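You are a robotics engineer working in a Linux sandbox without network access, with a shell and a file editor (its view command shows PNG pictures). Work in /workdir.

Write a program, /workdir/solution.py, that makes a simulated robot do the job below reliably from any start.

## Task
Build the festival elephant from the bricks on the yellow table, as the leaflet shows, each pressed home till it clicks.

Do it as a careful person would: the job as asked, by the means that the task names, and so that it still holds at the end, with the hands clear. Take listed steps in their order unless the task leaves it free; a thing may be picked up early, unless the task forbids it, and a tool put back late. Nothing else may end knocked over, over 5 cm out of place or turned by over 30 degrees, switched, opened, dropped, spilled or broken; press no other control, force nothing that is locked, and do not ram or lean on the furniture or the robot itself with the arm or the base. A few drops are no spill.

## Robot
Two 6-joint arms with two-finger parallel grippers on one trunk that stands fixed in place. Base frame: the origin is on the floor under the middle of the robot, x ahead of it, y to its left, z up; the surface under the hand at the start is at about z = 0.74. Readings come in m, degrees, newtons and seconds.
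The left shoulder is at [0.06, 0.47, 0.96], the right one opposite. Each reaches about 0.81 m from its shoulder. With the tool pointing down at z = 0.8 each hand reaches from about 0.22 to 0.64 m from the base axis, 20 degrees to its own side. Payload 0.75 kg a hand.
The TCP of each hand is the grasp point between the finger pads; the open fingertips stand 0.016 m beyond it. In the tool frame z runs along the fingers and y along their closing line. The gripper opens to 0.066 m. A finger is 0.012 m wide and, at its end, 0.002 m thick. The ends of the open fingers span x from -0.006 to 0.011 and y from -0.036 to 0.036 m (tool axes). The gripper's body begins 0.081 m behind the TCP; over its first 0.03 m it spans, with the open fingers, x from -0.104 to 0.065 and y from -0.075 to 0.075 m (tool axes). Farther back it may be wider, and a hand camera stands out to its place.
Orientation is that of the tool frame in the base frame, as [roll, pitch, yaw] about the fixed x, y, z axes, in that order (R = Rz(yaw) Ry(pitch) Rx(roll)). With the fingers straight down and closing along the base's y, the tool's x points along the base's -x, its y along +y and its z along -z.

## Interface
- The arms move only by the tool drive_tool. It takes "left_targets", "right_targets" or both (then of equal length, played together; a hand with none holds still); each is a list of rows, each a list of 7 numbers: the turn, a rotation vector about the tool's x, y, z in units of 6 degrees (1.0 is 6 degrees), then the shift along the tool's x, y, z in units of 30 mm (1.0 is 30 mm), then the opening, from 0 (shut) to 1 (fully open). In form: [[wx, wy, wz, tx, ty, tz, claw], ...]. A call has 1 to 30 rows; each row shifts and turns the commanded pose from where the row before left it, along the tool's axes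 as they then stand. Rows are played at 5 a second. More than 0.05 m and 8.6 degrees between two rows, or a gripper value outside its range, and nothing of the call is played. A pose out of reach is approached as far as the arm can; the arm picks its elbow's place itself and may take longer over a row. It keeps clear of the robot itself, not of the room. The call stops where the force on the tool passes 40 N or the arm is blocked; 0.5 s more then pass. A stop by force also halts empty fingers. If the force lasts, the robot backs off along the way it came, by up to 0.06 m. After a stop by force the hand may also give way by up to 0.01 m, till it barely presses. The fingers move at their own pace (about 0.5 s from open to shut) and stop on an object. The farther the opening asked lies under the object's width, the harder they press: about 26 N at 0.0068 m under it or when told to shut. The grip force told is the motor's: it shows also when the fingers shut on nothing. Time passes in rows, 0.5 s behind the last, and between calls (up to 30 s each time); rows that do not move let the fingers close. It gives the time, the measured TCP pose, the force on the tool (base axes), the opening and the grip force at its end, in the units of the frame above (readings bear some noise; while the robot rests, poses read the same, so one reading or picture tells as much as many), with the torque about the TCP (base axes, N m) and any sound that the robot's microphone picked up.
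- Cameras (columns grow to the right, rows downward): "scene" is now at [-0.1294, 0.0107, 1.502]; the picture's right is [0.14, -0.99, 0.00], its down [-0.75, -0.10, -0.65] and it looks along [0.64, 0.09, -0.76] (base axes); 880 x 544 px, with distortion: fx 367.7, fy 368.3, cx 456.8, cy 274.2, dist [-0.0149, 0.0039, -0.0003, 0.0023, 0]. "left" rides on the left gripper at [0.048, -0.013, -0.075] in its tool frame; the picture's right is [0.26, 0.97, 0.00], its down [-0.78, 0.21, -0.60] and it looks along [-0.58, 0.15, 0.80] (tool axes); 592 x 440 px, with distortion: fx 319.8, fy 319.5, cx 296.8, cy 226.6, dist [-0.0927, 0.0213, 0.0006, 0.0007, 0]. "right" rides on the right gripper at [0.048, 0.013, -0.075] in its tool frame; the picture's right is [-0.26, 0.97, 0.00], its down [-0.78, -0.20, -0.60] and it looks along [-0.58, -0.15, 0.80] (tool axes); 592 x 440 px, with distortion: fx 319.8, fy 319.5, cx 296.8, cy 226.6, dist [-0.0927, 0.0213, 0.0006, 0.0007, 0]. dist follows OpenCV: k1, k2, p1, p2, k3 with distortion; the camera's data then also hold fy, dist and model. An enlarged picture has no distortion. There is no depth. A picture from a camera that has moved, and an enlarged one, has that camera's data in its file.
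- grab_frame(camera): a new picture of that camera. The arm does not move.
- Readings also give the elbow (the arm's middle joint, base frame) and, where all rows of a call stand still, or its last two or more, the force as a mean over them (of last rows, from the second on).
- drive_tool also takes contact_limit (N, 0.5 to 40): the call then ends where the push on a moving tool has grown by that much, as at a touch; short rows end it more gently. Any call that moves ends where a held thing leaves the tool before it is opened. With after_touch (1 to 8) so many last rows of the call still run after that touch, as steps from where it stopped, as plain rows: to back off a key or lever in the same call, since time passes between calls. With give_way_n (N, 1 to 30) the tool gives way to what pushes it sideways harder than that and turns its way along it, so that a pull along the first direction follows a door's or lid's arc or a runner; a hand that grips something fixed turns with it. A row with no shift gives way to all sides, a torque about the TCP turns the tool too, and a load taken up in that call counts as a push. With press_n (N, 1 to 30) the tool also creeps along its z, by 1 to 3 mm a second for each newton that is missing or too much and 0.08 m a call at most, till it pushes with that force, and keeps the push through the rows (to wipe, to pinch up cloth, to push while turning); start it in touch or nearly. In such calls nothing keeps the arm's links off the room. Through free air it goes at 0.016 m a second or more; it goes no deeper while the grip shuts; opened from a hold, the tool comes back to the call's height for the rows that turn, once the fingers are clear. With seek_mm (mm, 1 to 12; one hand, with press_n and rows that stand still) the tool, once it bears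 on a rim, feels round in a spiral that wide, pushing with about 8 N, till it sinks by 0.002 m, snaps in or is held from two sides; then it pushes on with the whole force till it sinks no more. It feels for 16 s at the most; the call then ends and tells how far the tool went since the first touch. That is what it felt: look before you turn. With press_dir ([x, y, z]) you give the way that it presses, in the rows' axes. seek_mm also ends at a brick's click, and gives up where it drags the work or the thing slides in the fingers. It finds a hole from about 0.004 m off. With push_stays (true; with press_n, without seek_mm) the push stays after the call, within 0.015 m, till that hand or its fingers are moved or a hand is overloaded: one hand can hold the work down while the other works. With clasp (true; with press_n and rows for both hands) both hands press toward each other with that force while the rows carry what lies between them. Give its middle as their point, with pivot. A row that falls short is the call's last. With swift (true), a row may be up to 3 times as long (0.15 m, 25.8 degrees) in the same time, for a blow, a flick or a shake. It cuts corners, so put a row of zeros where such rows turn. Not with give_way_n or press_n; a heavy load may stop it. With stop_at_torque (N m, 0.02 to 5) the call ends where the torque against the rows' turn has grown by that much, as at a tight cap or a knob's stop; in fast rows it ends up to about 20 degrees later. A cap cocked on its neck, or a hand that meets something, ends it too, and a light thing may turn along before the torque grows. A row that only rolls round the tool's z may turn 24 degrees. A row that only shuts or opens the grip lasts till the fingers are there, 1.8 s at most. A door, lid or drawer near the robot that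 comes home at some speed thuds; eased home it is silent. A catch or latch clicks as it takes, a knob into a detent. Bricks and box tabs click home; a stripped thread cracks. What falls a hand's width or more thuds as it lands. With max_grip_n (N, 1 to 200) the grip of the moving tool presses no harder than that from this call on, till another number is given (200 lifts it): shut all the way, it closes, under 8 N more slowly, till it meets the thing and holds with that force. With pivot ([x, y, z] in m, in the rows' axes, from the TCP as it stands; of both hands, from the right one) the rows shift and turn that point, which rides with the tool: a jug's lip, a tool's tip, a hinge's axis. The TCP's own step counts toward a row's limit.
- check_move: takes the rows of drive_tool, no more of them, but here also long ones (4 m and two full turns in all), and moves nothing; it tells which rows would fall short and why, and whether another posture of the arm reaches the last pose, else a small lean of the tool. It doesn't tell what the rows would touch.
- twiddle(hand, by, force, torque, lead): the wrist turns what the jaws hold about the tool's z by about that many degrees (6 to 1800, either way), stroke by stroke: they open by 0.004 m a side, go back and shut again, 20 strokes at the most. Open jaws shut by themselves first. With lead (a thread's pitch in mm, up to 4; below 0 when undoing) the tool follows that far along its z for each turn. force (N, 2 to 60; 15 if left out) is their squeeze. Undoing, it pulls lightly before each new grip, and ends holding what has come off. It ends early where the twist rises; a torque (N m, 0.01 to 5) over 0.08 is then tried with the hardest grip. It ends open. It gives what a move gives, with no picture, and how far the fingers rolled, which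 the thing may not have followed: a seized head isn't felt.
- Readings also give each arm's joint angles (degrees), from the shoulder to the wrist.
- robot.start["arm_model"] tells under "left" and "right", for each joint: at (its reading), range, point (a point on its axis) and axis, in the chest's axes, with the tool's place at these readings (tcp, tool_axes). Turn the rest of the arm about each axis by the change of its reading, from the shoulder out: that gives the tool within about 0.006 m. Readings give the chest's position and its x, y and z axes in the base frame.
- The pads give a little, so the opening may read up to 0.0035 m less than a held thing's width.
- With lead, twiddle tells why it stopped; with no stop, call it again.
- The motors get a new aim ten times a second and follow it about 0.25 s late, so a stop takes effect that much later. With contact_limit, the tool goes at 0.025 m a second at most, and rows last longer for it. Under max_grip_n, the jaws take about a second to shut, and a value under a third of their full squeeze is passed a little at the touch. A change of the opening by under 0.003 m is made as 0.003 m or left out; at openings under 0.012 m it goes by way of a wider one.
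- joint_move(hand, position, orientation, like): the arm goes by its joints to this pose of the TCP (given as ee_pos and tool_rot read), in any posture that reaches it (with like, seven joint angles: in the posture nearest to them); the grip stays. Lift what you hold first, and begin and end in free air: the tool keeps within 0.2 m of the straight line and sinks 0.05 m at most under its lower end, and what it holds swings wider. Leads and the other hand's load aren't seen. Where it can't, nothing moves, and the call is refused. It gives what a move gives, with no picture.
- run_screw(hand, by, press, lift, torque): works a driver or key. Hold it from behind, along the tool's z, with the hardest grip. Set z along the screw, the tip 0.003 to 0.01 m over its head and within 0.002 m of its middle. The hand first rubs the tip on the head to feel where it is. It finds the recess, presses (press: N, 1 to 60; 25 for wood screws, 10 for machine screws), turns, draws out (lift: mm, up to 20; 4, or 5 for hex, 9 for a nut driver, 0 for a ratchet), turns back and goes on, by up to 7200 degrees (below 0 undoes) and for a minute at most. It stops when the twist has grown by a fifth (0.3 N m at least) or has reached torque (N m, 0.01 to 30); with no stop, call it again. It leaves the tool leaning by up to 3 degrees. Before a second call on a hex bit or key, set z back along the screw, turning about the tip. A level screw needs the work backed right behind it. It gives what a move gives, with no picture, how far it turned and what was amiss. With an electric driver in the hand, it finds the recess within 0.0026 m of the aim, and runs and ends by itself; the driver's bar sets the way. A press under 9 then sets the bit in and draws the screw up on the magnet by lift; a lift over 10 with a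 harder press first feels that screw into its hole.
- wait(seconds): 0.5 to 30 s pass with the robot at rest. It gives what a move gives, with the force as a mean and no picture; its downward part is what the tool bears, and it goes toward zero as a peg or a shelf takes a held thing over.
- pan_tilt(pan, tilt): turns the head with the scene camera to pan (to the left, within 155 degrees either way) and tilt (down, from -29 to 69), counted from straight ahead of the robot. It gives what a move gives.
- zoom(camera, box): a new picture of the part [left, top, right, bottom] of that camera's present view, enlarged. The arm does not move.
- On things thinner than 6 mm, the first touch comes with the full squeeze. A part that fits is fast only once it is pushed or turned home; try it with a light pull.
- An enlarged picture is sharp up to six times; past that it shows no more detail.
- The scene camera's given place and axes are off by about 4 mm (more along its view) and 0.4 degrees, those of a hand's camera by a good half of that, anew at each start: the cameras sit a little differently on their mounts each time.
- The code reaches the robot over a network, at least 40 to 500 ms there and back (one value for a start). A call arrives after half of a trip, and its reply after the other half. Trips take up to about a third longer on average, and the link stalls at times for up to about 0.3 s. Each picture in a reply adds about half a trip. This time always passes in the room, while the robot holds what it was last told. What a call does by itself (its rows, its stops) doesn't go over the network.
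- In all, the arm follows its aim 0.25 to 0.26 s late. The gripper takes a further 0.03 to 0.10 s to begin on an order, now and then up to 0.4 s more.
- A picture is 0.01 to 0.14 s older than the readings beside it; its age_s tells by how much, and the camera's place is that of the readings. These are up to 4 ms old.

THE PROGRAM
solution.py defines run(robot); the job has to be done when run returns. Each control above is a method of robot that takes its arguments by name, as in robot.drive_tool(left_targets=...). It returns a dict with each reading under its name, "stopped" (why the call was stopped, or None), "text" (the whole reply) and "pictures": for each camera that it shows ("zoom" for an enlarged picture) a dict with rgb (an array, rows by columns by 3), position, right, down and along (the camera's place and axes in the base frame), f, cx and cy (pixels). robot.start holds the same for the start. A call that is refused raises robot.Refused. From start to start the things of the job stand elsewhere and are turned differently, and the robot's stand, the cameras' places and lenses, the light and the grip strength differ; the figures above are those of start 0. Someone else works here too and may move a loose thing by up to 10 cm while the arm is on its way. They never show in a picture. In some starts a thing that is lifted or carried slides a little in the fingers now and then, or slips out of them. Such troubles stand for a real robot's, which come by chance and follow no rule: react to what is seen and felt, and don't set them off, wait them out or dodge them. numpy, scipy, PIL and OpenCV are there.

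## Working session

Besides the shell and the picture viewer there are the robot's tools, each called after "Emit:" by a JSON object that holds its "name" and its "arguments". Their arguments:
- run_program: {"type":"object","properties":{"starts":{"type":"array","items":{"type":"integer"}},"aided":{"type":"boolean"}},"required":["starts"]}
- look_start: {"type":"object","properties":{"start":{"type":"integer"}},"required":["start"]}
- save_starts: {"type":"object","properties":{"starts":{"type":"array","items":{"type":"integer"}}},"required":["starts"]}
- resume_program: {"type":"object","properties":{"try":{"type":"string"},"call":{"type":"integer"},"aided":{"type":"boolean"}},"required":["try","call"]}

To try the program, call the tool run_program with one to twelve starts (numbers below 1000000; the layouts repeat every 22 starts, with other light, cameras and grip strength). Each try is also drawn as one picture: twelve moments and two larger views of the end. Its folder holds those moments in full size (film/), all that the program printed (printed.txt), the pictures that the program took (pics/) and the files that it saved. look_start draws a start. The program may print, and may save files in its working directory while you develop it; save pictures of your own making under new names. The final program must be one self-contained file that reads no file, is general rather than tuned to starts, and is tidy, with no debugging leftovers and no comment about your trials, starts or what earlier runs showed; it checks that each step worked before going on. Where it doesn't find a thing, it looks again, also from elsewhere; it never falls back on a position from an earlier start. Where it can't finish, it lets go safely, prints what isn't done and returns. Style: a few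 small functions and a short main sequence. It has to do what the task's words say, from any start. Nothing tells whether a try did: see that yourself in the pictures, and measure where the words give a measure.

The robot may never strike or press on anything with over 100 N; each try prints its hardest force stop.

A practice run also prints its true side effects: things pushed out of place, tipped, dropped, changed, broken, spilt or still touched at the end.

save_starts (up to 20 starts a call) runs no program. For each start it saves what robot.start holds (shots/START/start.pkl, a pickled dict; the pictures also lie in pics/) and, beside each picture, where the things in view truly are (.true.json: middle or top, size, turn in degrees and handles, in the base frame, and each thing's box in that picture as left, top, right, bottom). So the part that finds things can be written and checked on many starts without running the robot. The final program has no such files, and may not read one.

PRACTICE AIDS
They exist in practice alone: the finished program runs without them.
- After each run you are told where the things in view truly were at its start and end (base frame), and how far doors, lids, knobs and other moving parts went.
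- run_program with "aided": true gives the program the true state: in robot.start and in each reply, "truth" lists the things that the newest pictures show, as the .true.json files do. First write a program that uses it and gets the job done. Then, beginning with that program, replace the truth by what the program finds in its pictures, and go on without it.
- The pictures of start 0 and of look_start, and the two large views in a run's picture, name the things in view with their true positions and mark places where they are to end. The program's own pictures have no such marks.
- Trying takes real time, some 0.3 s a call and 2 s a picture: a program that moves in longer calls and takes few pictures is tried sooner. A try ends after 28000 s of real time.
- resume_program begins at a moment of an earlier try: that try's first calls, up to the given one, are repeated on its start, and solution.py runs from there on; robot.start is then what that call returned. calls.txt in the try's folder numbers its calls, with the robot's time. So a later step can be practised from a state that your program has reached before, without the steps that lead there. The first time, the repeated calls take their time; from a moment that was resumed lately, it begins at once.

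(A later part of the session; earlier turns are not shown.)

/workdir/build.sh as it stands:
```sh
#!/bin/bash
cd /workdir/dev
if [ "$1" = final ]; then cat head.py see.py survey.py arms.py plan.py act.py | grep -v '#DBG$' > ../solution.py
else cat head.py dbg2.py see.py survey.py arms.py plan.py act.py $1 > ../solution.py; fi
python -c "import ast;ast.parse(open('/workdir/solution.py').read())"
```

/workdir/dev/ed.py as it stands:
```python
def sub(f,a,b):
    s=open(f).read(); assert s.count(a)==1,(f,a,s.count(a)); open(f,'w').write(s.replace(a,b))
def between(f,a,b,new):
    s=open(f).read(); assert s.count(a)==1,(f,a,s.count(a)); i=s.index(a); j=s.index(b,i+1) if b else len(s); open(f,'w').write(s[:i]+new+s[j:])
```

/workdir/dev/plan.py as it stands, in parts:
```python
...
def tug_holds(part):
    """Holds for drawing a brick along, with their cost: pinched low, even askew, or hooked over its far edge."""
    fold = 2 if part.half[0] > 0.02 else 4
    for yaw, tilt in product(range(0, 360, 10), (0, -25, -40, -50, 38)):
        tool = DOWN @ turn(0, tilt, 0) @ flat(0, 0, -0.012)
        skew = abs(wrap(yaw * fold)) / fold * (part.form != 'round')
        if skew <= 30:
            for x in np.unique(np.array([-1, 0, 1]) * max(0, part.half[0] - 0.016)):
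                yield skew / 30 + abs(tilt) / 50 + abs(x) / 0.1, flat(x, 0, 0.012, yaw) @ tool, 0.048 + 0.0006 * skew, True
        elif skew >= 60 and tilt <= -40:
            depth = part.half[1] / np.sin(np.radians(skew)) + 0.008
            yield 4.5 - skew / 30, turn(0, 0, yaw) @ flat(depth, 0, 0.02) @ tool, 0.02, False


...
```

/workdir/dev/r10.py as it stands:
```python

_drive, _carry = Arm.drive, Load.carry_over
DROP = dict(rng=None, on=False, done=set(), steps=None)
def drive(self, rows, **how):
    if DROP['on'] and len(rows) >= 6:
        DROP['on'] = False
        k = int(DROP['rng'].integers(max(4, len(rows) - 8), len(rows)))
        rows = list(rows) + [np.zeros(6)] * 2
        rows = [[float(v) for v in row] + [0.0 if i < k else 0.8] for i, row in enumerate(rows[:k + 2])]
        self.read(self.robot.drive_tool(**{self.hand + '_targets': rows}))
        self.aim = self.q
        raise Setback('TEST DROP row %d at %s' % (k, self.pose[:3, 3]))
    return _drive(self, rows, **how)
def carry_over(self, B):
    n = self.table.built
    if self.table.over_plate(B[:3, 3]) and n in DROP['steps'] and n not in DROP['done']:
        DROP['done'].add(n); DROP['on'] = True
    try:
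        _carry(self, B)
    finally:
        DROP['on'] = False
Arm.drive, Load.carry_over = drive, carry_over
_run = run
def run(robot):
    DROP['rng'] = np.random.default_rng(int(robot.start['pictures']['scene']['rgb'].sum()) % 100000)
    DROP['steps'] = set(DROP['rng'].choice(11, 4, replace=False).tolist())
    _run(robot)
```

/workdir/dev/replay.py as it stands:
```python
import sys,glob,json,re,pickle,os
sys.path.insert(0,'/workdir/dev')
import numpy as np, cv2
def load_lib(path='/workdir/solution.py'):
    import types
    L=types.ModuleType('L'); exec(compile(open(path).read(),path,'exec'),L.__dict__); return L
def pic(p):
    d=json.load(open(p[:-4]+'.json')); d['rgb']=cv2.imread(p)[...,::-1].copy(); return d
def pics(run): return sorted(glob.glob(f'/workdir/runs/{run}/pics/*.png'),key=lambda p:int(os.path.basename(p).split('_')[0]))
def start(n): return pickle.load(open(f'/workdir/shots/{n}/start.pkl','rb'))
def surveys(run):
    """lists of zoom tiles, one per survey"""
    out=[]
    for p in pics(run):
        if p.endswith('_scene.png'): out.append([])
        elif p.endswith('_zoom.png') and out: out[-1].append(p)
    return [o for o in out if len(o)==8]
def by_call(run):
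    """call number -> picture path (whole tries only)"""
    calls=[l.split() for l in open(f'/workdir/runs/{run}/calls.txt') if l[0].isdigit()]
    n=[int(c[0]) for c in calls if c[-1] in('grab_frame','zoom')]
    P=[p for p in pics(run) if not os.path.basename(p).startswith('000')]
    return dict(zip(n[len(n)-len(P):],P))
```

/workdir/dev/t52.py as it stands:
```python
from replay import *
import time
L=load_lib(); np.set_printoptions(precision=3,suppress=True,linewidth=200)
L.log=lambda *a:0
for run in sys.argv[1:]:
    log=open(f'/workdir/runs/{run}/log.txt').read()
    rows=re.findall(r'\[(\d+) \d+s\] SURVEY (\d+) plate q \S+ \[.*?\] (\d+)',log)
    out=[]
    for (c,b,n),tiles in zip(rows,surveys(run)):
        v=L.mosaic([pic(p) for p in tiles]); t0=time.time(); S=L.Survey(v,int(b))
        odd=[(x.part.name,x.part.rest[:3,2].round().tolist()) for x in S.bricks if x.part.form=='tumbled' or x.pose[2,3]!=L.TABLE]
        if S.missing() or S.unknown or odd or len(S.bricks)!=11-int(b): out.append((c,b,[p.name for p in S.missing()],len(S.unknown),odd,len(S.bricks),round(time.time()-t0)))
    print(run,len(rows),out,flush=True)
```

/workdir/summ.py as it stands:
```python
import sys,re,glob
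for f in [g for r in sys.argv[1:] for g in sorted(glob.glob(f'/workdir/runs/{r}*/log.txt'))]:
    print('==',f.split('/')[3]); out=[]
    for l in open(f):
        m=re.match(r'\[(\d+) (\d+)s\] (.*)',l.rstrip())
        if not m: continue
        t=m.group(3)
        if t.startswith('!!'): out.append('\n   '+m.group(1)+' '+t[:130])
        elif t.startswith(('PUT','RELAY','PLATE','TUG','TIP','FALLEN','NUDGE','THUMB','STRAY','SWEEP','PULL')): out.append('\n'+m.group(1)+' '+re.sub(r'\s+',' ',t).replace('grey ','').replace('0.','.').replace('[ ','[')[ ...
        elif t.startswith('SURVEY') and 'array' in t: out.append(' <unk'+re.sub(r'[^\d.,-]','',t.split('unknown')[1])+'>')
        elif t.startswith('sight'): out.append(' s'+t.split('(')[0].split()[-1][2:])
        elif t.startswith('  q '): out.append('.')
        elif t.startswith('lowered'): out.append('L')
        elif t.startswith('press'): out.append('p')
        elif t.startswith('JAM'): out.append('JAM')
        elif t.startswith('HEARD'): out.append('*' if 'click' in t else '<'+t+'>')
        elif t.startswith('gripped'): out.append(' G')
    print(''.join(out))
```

```bash
cd /workdir/dev && (OMP_NUM_THREADS=1 timeout 570 python sim.py $(seq 0 19) > /tmp/s2a.txt 2>&1 &) ; OMP_NUM_THREADS=1 timeout 560 python t52.py 045_start223 045_start237 045_start247 045_start251 045_start290 045_start298 045_start304 039_start14 039_start17 039_start9 | cut -c1-400; cut -c1-100 /tmp/s2a.txt
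```

```text
045_start223 1 []
045_start237 1 []
045_start247 1 []
045_start251 1 []
045_start290 1 [('12', '0', ['orange round'], 0, [], 10, 5)]
045_start298 1 []
045_start304 1 []
039_start14 26 []
039_start17 21 []
039_start9 21 [('12', '0', [], 1, [], 11, 6), ('41', '0', [], 1, [], 11, 6), ('67', '0', [], 1, [], 11, 6), ('87', '0', [], 1, [], 11, 5), ('129', '1', [], 1, [], 10, 6), ('145', '1', [], 1, [], 10, 6), ('171', '1', [], 1, [], 10, 6), ('208', '2', [], 1, [], 9, 5), ('252', '3', [], 1, [], 8, 2), ('320', '4', [], 1, [], 7, 3), ('367', '5', [], 1, [], 6, 3), ('394', '5', [], 1, [], 6, 3), ('449', '6
0 OK 21 8s PLATE18
1 OK 16 3s 
2 OK 22 5s 
3 OK 23 10s PLATE22 HOOK-40 TUG0 TUG-40
4 OK 17 3s TUG-40
5 OK 21 5s PLATE21
6 OK 22 6s PLATE15 TUG-40
7 OK 21 9s PLATE22 TUG-40 TUG38
8 OK 20 7s PLATE17 TUG38
9 OK 19 7s PLATE22
10 OK 25 12s PLATE13 TUG-40 TUG-40 TUG-40
11 OK 21 9s PLATE15 HOOK-40
12 OK 17 7s PLATE9 HOOK-40 TUG-40
13 OK 22 8s PLATE12 TUG-40
14 OK 21 13s PLATE8 TUG-40 TUG38 TUG-25
15 OK 20 4s PLATE9 TUG-40
16 OK 23 6s PLATE14 HOOK-40
17 OK 18 5s 
18 OK 23 11s PLATE17 TUG-50 TUG38 TUG-40
19 OK 23 8s PLATE20 TUG0 TUG-40
```

```bash
cd /workdir/dev && python - <<'E'
from ed import *
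sub('plan.py','yield skew / 30 + abs(tilt) / 50 + abs(x) / 0.1, flat','yield skew / 30 + max(-tilt / 50, tilt / 8) + abs(x) / 0.1, flat')
E
cd ..; grep -m2 SURVEY runs/039_start9/log.txt; ./build.sh r10.py
```

```text
[12 28s] SURVEY 0 plate q 0.92 [0.642 0.199] 11 [] unknown [array([ 0.778, -0.692])]
[41 73s] SURVEY 0 plate q 0.92 [0.641 0.199] 11 [] unknown [array([ 0.784, -0.692])]
```

Emit:
{"name": "run_program", "arguments": {"starts": [223,278,280,294,299,237,290,89]}}

```text
start 223: the program ran to its end; ended at 2201 s after 1966 calls; force stops 0; side effects: none; picture: runs/051_start223/film.png
truly, at the start (base frame, m): green base plate middle [0.302, 0.004, 0.745], turned -70.0 degrees; grey two-by-two brick middle [0.426, -0.138, 0.752], turned 115.0 degrees; grey two-by-two brick middle [0.564, -0.106, 0.752], turned 23.0 degrees; grey two-by-six brick middle [0.582, 0.099, 0.752], turned 60.0 degrees; grey two-by-two sloped brick middle [0.66, 0.1, 0.752], turned -162.0 degrees; grey one-by-two brick middle [0.396, 0.183, 0.752], turned 121.0 degrees; red two-by-four brick middle [0.469, -0.289, 0.752], turned 91.0 degrees; grey two-by-four brick middle [0.482, -0.132, 0.752], turned 82.0 degrees; pink two-by-four brick middle [0.287, -0.3, 0.752], turned -23.0 degrees; grey two-by-two sloped brick middle [0.485, 0.195, 0.752], turned 53.0 degrees; blue two-by-two brick middle [0.59, 0.306, 0.752], turned 21.0 degrees; orange round brick middle [0.547, 0.004, 0.752], turned 77.0 degrees
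truly, at the end (base frame, m): green base plate middle [0.355, 0.224, 0.745], turned -71.0 degrees; grey two-by-two brick middle [0.371, 0.178, 0.758], turned 109.0 degrees; grey two-by-two brick middle [0.35, 0.239, 0.758], turned 19.0 degrees; grey two-by-six brick middle [0.36, 0.209, 0.777], turned 109.0 degrees; grey two-by-two sloped brick middle [0.339, 0.269, 0.816], turned 109.0 degrees; grey one-by-two brick middle [0.337, 0.277, 0.777], turned 19.0 degrees; red two-by-four brick middle [0.365, 0.194, 0.797], turned 109.0 degrees; grey two-by-four brick middle [0.344, 0.254, 0.797], turned 109.0 degrees; pink two-by-four brick middle [0.35, 0.239, 0.816], turned -161.0 degrees; grey two-by-two sloped brick middle [0.334, 0.284, 0.758], turned 109.0 degrees; blue two-by-two brick middle [0.286, 0.369, 0.752], turned -14.0 degrees; orange round brick middle [0.286, 0.369, 0.771], turned -104.0 degrees
Looking again: the grey 2x6 slipped out
Looking again: the grey slope slipped out
Looking again: the pink 2x4 slipped out
Looking again: the blue 2x2 slipped out
Looking again: the plate is not where it was seen
Looking again: a thing seems to have moved
Looking again: the plate is not where it was seen
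Looking again: the plate is not where it was seen
Looking again: the plate is not where it was seen
Looking again: the plate is not where it was seen
Looking again: the plate is not where it was seen
Looking again: the plate is not where it was seen
Looking again: the plate is not where it was seen
Looking again: the plate has moved
Looking again: the plate has moved
Looking again: the plate has moved
Looking again: the plate has moved
Looking again: the plate has moved
Not done: the orange round is not on

start 278: the program ran to its end; ended at 2809 s after 1444 calls; force stops 0; side effects: elephant is still touched; picture: runs/051_start278/film.png
truly, at the start (base frame, m): green base plate middle [0.509, -0.184, 0.745], turned 89.0 degrees; grey two-by-two brick middle [0.58, -0.037, 0.752], turned -20.0 degrees; grey two-by-two brick middle [0.395, -0.417, 0.752], turned -77.0 degrees; grey two-by-six brick middle [0.343, -0.107, 0.752], turned 61.0 degrees; grey two-by-two sloped brick middle [0.637, -0.113, 0.752], turned 133.0 degrees; grey one-by-two brick middle [0.537, 0.03, 0.752], turned 159.0 degrees; red two-by-four brick middle [0.641, -0.245, 0.752], turned -45.0 degrees; grey two-by-four brick middle [0.523, -0.33, 0.752], turned -100.0 degrees; pink two-by-four brick middle [0.571, -0.435, 0.752], turned 6.0 degrees; grey two-by-two sloped brick middle [0.352, 0.074, 0.752], turned -118.0 degrees; blue two-by-two brick middle [0.523, 0.267, 0.752], turned -142.0 degrees; orange round brick middle [0.394, -0.229, 0.752], turned 13.0 degrees
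truly, at the end (base frame, m): green base plate middle [0.437, -0.238, 0.745], turned 90.0 degrees; grey two-by-two brick middle [0.437, -0.222, 0.758], turned 0.0 degrees; grey two-by-two brick middle [0.437, -0.286, 0.758], turned 90.0 degrees; grey two-by-six brick middle [0.437, -0.254, 0.777], turned 90.0 degrees; grey two-by-two sloped brick middle [0.437, -0.19, 0.816], turned 90.0 degrees; grey one-by-two brick middle [0.437, -0.182, 0.777], turned 180.0 degrees; red two-by-four brick middle [0.437, -0.27, 0.797], turned 90.0 degrees; grey two-by-four brick middle [0.437, -0.206, 0.797], turned 90.0 degrees; pink two-by-four brick middle [0.437, -0.222, 0.816], turned 0.0 degrees; grey two-by-two sloped brick middle [0.437, -0.174, 0.758], turned 90.0 degrees; blue two-by-two brick middle [0.436, -0.27, 0.816], turned -90.0 degrees
Looking again: a thing seems to have moved
Looking again: the grey 2x2 slipped out
Looking again: the grey 2x2 is not to be seen
Looking again: the grey 2x2 is not where it was seen
Looking again: the grey 2x4 slipped out
Looking again: the grey slope slipped out
Looking again: the orange round slipped out
Looking again: the orange round is not to be seen
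Looking again: the orange round is not to be seen
Looking again: the orange round is not to be seen
Looking again: the orange round is not to be seen
Looking again: the orange round is not to be seen
Looking again: the orange round is not to be seen
Looking again: the orange round is not to be seen
Looking again: the orange round is not to be seen
Looking again: the orange round is not to be seen
Looking again: the orange round is not to be seen
Looking again: the orange round is not to be seen
Looking again: the orange round is not to be seen
Looking again: the orange round is not to be seen
Not done: the orange round is not on

start 280: the program ran to its end; ended at 1129 s after 1060 calls; force stops 0; side effects: none; picture: runs/051_start280/film.png
truly, at the start (base frame, m): green base plate middle [0.307, -0.08, 0.745], turned -82.0 degrees; grey two-by-two brick middle [0.545, 0.442, 0.752], turned 137.0 degrees; grey two-by-two brick middle [0.301, 0.236, 0.752], turned 114.0 degrees; grey two-by-six brick middle [0.453, 0.18, 0.752], turned -63.0 degrees; grey two-by-two sloped brick middle [0.348, 0.451, 0.752], turned -5.0 degrees; grey one-by-two brick middle [0.498, 0.561, 0.752], turned 22.0 degrees; red two-by-four brick middle [0.683, 0.178, 0.752], turned -55.0 degrees; grey two-by-four brick middle [0.467, 0.286, 0.752], turned -31.0 degrees; pink two-by-four brick middle [0.542, -0.077, 0.752], turned -49.0 degrees; grey two-by-two sloped brick middle [0.671, 0.315, 0.752], turned 154.0 degrees; blue two-by-two brick middle [0.602, 0.291, 0.752], turned -96.0 degrees; orange round brick middle [0.527, 0.134, 0.752], turned -15.0 degrees
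truly, at the end (base frame, m): green base plate middle [0.367, -0.215, 0.745], turned -80.0 degrees; grey two-by-two brick middle [0.364, -0.2, 0.758], turned -170.0 degrees; grey two-by-two brick middle [0.375, -0.263, 0.758], turned -170.0 degrees; grey two-by-six brick middle [0.37, -0.231, 0.777], turned -80.0 degrees; grey two-by-two sloped brick middle [0.356, -0.152, 0.758], turned 100.0 degrees; grey one-by-two brick middle [0.357, -0.16, 0.777], turned -171.0 degrees; red two-by-four brick middle [0.372, -0.247, 0.797], turned 100.0 degrees; grey two-by-four brick middle [0.361, -0.184, 0.797], turned -80.0 degrees; pink two-by-four brick middle [0.364, -0.2, 0.816], turned 10.0 degrees; grey two-by-two sloped brick middle [0.359, -0.168, 0.816], turned 100.0 degrees; blue two-by-two brick middle [0.372, -0.247, 0.816], turned -80.0 degrees; orange round brick middle [0.371, -0.247, 0.835], turned 10.0 degrees
Looking again: the grey 1x2 slipped out
Looking again: the grey 2x4 slipped out
Looking again: the right hand was stopped: stopped in row 5 (right hand): the held thing left the tool; the commanded pose is now the measured one
Looking again: the right hand was stopped: stopped in row 5 (right hand): the held thing left the tool; the commanded pose is now the measured one
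Looking again: the right hand was stopped: stopped in row 6 (right hand): the held thing left the tool; the commanded pose is now the measured one
Looking again: the blue 2x2 slipped out
The elephant is built.

start 294: the program ran to its end; ended at 1377 s after 980 calls; force stops 0; side effects: none; picture: runs/051_start294/film.png
truly, at the start (base frame, m): green base plate middle [0.481, 0.042, 0.745], turned 0.0 degrees; grey two-by-two brick middle [0.542, 0.472, 0.752], turned -136.0 degrees; grey two-by-two brick middle [0.563, -0.171, 0.752], turned 72.0 degrees; grey two-by-six brick middle [0.415, 0.319, 0.752], turned -123.0 degrees; grey two-by-two sloped brick middle [0.467, 0.172, 0.752], turned 115.0 degrees; grey one-by-two brick middle [0.558, 0.241, 0.752], turned -103.0 degrees; red two-by-four brick middle [0.389, -0.313, 0.752], turned -56.0 degrees; grey two-by-four brick middle [0.321, -0.152, 0.752], turned -19.0 degrees; pink two-by-four brick middle [0.448, -0.149, 0.752], turned -164.0 degrees; grey two-by-two sloped brick middle [0.535, 0.15, 0.752], turned 148.0 degrees; blue two-by-two brick middle [0.288, 0.24, 0.752], turned -34.0 degrees; orange round brick middle [0.622, -0.067, 0.752], turned -10.0 degrees
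truly, at the end (base frame, m): green base plate middle [0.403, 0.199, 0.745], turned 2.0 degrees; grey two-by-two brick middle [0.387, 0.199, 0.758], turned 92.0 degrees; grey two-by-six brick middle [0.419, 0.2, 0.777], turned -178.0 degrees; grey two-by-two sloped brick middle [0.339, 0.196, 0.758], turned -178.0 degrees; grey one-by-two brick middle [0.347, 0.197, 0.777], turned 93.0 degrees; red two-by-four brick middle [0.435, 0.201, 0.797], turned -178.0 degrees; grey two-by-four brick middle [0.371, 0.198, 0.797], turned -178.0 degrees; pink two-by-four brick middle [0.387, 0.199, 0.816], turned -87.0 degrees; grey two-by-two sloped brick middle [0.355, 0.198, 0.816], turned -178.0 degrees; blue two-by-two brick middle [0.435, 0.201, 0.816], turned 2.0 degrees; orange round brick middle [0.435, 0.201, 0.835], turned 2.0 degrees
Looking again: the grey 2x2 slipped out
Looking again: the grey 1x2 slipped out
Looking again: no way is found to take the grey 1x2
Looking again: the red 2x4 slipped out
Looking again: the orange round slipped out
The elephant is built.

start 299: the program ran to its end; ended at 1032 s after 959 calls; force stops 0; side effects: none; picture: runs/051_start299/film.png
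truly, at the start (base frame, m): green base plate middle [0.389, -0.071, 0.745], turned 7.0 degrees; grey two-by-two brick middle [0.593, 0.003, 0.752], turned -140.0 degrees; grey two-by-two brick middle [0.7, -0.23, 0.752], turned -175.0 degrees; grey two-by-six brick middle [0.52, 0.019, 0.752], turned -107.0 degrees; grey two-by-two sloped brick middle [0.605, 0.223, 0.752], turned -141.0 degrees; grey one-by-two brick middle [0.468, 0.401, 0.752], turned -98.0 degrees; red two-by-four brick middle [0.523, -0.169, 0.752], turned -94.0 degrees; grey two-by-four brick middle [0.497, -0.317, 0.752], turned -158.0 degrees; pink two-by-four brick middle [0.357, -0.203, 0.752], turned 92.0 degrees; grey two-by-two sloped brick middle [0.539, 0.392, 0.752], turned 46.0 degrees; blue two-by-two brick middle [0.41, 0.18, 0.752], turned 2.0 degrees; orange round brick middle [0.598, -0.19, 0.752], turned 167.0 degrees
truly, at the end (base frame, m): green base plate middle [0.383, -0.198, 0.745], turned 6.0 degrees; grey two-by-two brick middle [0.399, -0.197, 0.758], turned -174.0 degrees; grey two-by-two brick middle [0.336, -0.203, 0.758], turned -174.0 degrees; grey two-by-six brick middle [0.367, -0.2, 0.777], turned -174.0 degrees; grey two-by-two sloped brick middle [0.447, -0.192, 0.758], turned 6.0 degrees; grey one-by-two brick middle [0.439, -0.193, 0.777], turned 95.0 degrees; red two-by-four brick middle [0.351, -0.201, 0.797], turned -174.0 degrees; grey two-by-four brick middle [0.415, -0.195, 0.797], turned -174.0 degrees; pink two-by-four brick middle [0.399, -0.197, 0.816], turned 96.0 degrees; grey two-by-two sloped brick middle [0.431, -0.194, 0.816], turned 6.0 degrees; blue two-by-two brick middle [0.351, -0.202, 0.816], turned -84.0 degrees; orange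 round brick middle [0.351, -0.202, 0.835], turned 96.0 degrees
Looking again: the plate is not where it was seen
Looking again: the grey slope slipped out
Looking again: the grey slope slipped out
Looking again: the blue 2x2 slipped out
Looking again: the orange round slipped out
The elephant is built.

start 237: the program ran to its end; ended at 2288 s after 1463 calls; force stops 0; side effects: none; picture: runs/051_start237/film.png
truly, at the start (base frame, m): green base plate middle [0.329, 0.199, 0.745], turned 11.0 degrees; grey two-by-two brick middle [0.442, -0.008, 0.752], turned 77.0 degrees; grey two-by-two brick middle [0.392, -0.181, 0.752], turned -5.0 degrees; grey two-by-six brick middle [0.519, 0.066, 0.752], turned 4.0 degrees; grey two-by-two sloped brick middle [0.47, 0.338, 0.752], turned 12.0 degrees; grey one-by-two brick middle [0.45, 0.122, 0.752], turned 162.0 degrees; red two-by-four brick middle [0.592, -0.318, 0.752], turned 70.0 degrees; grey two-by-four brick middle [0.561, -0.17, 0.752], turned -34.0 degrees; pink two-by-four brick middle [0.345, -0.064, 0.752], turned 158.0 degrees; grey two-by-two sloped brick middle [0.387, 0.414, 0.752], turned -135.0 degrees; blue two-by-two brick middle [0.565, 0.266, 0.752], turned 97.0 degrees; orange round brick middle [0.539, 0.001, 0.752], turned -154.0 degrees
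truly, at the end (base frame, m): green base plate middle [0.327, 0.193, 0.745], turned 10.0 degrees; grey two-by-two brick middle [0.279, 0.185, 0.758], turned 100.0 degrees; grey two-by-six brick middle [0.311, 0.191, 0.777], turned 10.0 degrees; red two-by-four brick middle [0.295, 0.188, 0.796], turned -170.0 degrees; pink two-by-four brick middle [0.342, 0.197, 0.816], turned -80.0 degrees; grey two-by-two sloped brick middle [0.374, 0.202, 0.816], turned 10.0 degrees; blue two-by-two brick middle [0.295, 0.188, 0.816], turned -170.0 degrees
Looking again: a thing seems to have moved
Looking again: the grey slope slipped out
Looking again: the grey slope slipped out
Looking again: the blue 2x2 slipped out
Looking again: the left hand was stopped: stopped in row 7 (left hand): the held thing left the tool; the commanded pose is now the measured one
Looking again: the orange round slipped out
Looking again: the orange round is not to be seen
Looking again: the orange round is not to be seen
Looking again: the orange round is not to be seen
Looking again: the orange round is not to be seen
Looking again: the orange round is not to be seen
Looking again: the orange round is not to be seen
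Looking again: the orange round is not to be seen
Looking again: the orange round is not to be seen
Looking again: the orange round is not to be seen
Looking again: the orange round is not to be seen
Looking again: the orange round is not to be seen
Looking again: the orange round is not to be seen
Looking again: the orange round is not to be seen
Not done: the orange round is not on

start 290: the program ran to its end; ended at 901 s after 869 calls; force stops 0; side effects: none; picture: runs/051_start290/film.png
truly, at the start (base frame, m): green base plate middle [0.39, 0.274, 0.745], turned -79.0 degrees; grey two-by-two brick middle [0.592, 0.406, 0.752], turned -24.0 degrees; grey two-by-two brick middle [0.643, -0.058, 0.752], turned -68.0 degrees; grey two-by-six brick middle [0.609, 0.106, 0.752], turned 8.0 degrees; grey two-by-two sloped brick middle [0.513, 0.185, 0.752], turned 12.0 degrees; grey one-by-two brick middle [0.318, 0.417, 0.752], turned 169.0 degrees; red two-by-four brick middle [0.513, -0.079, 0.752], turned -154.0 degrees; grey two-by-four brick middle [0.427, 0.012, 0.752], turned -82.0 degrees; pink two-by-four brick middle [0.487, 0.125, 0.752], turned 9.0 degrees; grey two-by-two sloped brick middle [0.553, 0.326, 0.752], turned 110.0 degrees; blue two-by-two brick middle [0.542, 0.254, 0.752], turned -47.0 degrees; orange round brick middle [0.212, -0.001, 0.752], turned -170.0 degrees
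truly, at the end (base frame, m): green base plate middle [0.399, 0.265, 0.745], turned -78.0 degrees; grey two-by-two brick middle [0.409, 0.218, 0.758], turned -78.0 degrees; grey two-by-two brick middle [0.396, 0.281, 0.758], turned 12.0 degrees; grey two-by-six brick middle [0.402, 0.25, 0.777], turned -78.0 degrees; grey two-by-two sloped brick middle [0.389, 0.312, 0.816], turned 102.0 degrees; grey one-by-two brick middle [0.388, 0.32, 0.777], turned -168.0 degrees; red two-by-four brick middle [0.405, 0.234, 0.797], turned -78.0 degrees; grey two-by-four brick middle [0.393, 0.297, 0.797], turned -78.0 degrees; pink two-by-four brick middle [0.396, 0.281, 0.816], turned 12.0 degrees; grey two-by-two sloped brick middle [0.386, 0.328, 0.758], turned 102.0 degrees; blue two-by-two brick middle [0.405, 0.234, 0.816], turned -79.0 degrees; orange round brick middle [0.405, 0.234, 0.835], turned 12.0 degrees
Looking again: the grey 2x2 slipped out
Looking again: the red 2x4 slipped out
Looking again: the grey slope slipped out
Looking again: the grey slope has slid too far in the fingers
Looking again: the orange round slipped out
The elephant is built.

start 89: the program ran to its end; ended at 758 s after 560 calls; force stops 0; side effects: none; picture: runs/051_start89/film.png
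truly, at the start (base frame, m): green base plate middle [0.501, -0.264, 0.745], turned -92.0 degrees; grey two-by-two brick middle [0.385, -0.093, 0.752], turned -126.0 degrees; grey two-by-two brick middle [0.394, -0.175, 0.752], turned -75.0 degrees; grey two-by-six brick middle [0.406, 0.195, 0.752], turned -104.0 degrees; grey two-by-two sloped brick middle [0.553, -0.109, 0.752], turned -134.0 degrees; grey one-by-two brick middle [0.475, -0.098, 0.752], turned -79.0 degrees; red two-by-four brick middle [0.638, -0.218, 0.752], turned -23.0 degrees; grey two-by-four brick middle [0.329, -0.171, 0.752], turned 98.0 degrees; pink two-by-four brick middle [0.627, -0.545, 0.752], turned -51.0 degrees; grey two-by-two sloped brick middle [0.419, 0.009, 0.752], turned -98.0 degrees; blue two-by-two brick middle [0.476, 0.056, 0.752], turned 91.0 degrees; orange round brick middle [0.563, -0.408, 0.752], turned 70.0 degrees
truly, at the end (base frame, m): green base plate middle [0.453, -0.299, 0.745], turned -93.0 degrees; grey two-by-two brick middle [0.45, -0.347, 0.758], turned -3.0 degrees; grey two-by-two brick middle [0.454, -0.283, 0.758], turned 87.0 degrees; grey two-by-six brick middle [0.452, -0.315, 0.777], turned -93.0 degrees; grey two-by-two sloped brick middle [0.553, -0.109, 0.752], turned -134.0 degrees; grey one-by-two brick middle [0.456, -0.243, 0.777], turned -3.0 degrees; red two-by-four brick middle [0.518, -0.342, 0.753], turned 71.0 degrees; grey two-by-four brick middle [0.329, -0.171, 0.752], turned 98.0 degrees; pink two-by-four brick middle [0.627, -0.545, 0.752], turned -51.0 degrees; grey two-by-two sloped brick middle [0.456, -0.235, 0.758], turned 87.0 degrees; blue two-by-two brick middle [0.476, 0.056, 0.752], turned 91.0 degrees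; orange round brick middle [0.563, -0.408, 0.752], turned 70.0 degrees
Looking again: a thing seems to have moved
Looking again: the grey 2x2 slipped out
Looking again: the grey 2x6 slipped out
Looking again: the red 2x4 slipped out
Looking again: no way is found to take the tumbled red 2x4
Looking again: no way is found to take the tumbled red 2x4
Looking again: no way is found to take the tumbled red 2x4
Looking again: no way is found to take the tumbled red 2x4
Looking again: no way is found to take the tumbled red 2x4
Looking again: no way is found to take the tumbled red 2x4
Looking again: no way is found to take the tumbled red 2x4
Looking again: no way is found to take the tumbled red 2x4
Looking again: no way is found to take the tumbled red 2x4
Looking again: no way is found to take the tumbled red 2x4
Looking again: no way is found to take the tumbled red 2x4
Looking again: no way is found to take the tumbled red 2x4
Looking again: no way is found to take the tumbled red 2x4
Not done: the red 2x4 is not on; the grey 2x4 is not on; the pink 2x4 is not on; the grey slope is not on; the blue 2x2 is not on; the orange round is not on
```

```bash
cd /workdir; python summ.py 051_start223 | awk '!(/SWEEP/ && /\[\]:/)' | grep -A14 "PUT 9" | head -24 | cut -c1-170; ls runs/051_start223/pics | wc -l; ls runs/051_start223
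```

```text
867 PUT 9 blue 2x2 left [.591 .316]: s82 s83 s82 s82 s83 G<HEARD thud>
   884 !! the blue 2x2 slipped out s73
900 PUT 9 blue 2x2 left [.451 .211]: s82 s83 s83 G...Lp.*p
936 RELAY orange round [.55 .01] roll 0 left t-37 [.426 .084]: s71 s72 s69 s68 s7 G s68
971 PUT 10 orange round left [.427 .086]: s82 s78 s79 G...Lp....*
   1011 !! the plate is not where it was seen <unk0.425,0.077> s66
1027 PUT 10 orange round left [.447 .08 ]: s85
   1030 !! a thing seems to have moved <unk0.425,0.077> s67
1046 PUT 10 orange round left [.448 .08 ]: s85 s83 s81 s83 s8 G
   1070 !! the plate is not where it was seen <unk0.442,0.081> s67
1086 PUT 10 orange round left [.466 .085]: s85 s82 s82 G
   1104 !! the plate is not where it was seen <unk0.464,0.088>
1118 RELAY orange round [.488 .09 ] roll 0 left t-20 [.506 .164]: s8 s72 s74 s74 s72 G <unk0.515,0.156>
1151 TUG orange round [.535 .162] left t-25 yaw 140 True [-.068 -.018]: s78 <unk0.443,0.135>
1173 TUG orange round [.463 .142] left t-25 yaw -20 True [.024 .066]: s74 <unk0.468,0.202>
1195 RELAY orange round [.488 .212] roll 0 left t-30 [.538 .276]: s75 s73 s74 G <unk0.546,0.282> s67
1224 PUT 10 orange round left [.569 .289]: s87 s84 s82 G
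1818
calls.txt
dump_1003_plate.pkl
dump_1062_plate.pkl
dump_1096_plate.pkl
dump_1234_plate.pkl
dump_1268_plate.pkl
dump_1615_plate.pkl
dump_1676_plate.pkl
dump_1710_plate.pkl
film
film.png
log.txt
pics
printed.txt
solution.py
```

```bash
cd /workdir && cat build.sh && wc -l dev/head.py dev/see.py dev/survey.py dev/arms.py dev/plan.py dev/act.py && ls runs | tail -20 && df -h . | tail -1
```

```text
#!/bin/bash
cd /workdir/dev
if [ "$1" = final ]; then cat head.py see.py survey.py arms.py plan.py act.py | grep -v '#DBG$' > ../solution.py
else cat head.py dbg2.py see.py survey.py arms.py plan.py act.py $1 > ../solution.py; fi
python -c "import ast;ast.parse(open('/workdir/solution.py').read())"
  202 dev/head.py
  226 dev/see.py
  278 dev/survey.py
  234 dev/arms.py
  176 dev/plan.py
  445 dev/act.py
 1561 total
040_start96
045_start223
045_start237
045_start247
045_start251
045_start290
045_start298
045_start304
046_start88
047_start88
048_start88
050_start88
051_start223
051_start237
051_start278
051_start280
051_start290
051_start294
051_start299
051_start89
/dev/vda        252G  7.8G   74G  10% /
```

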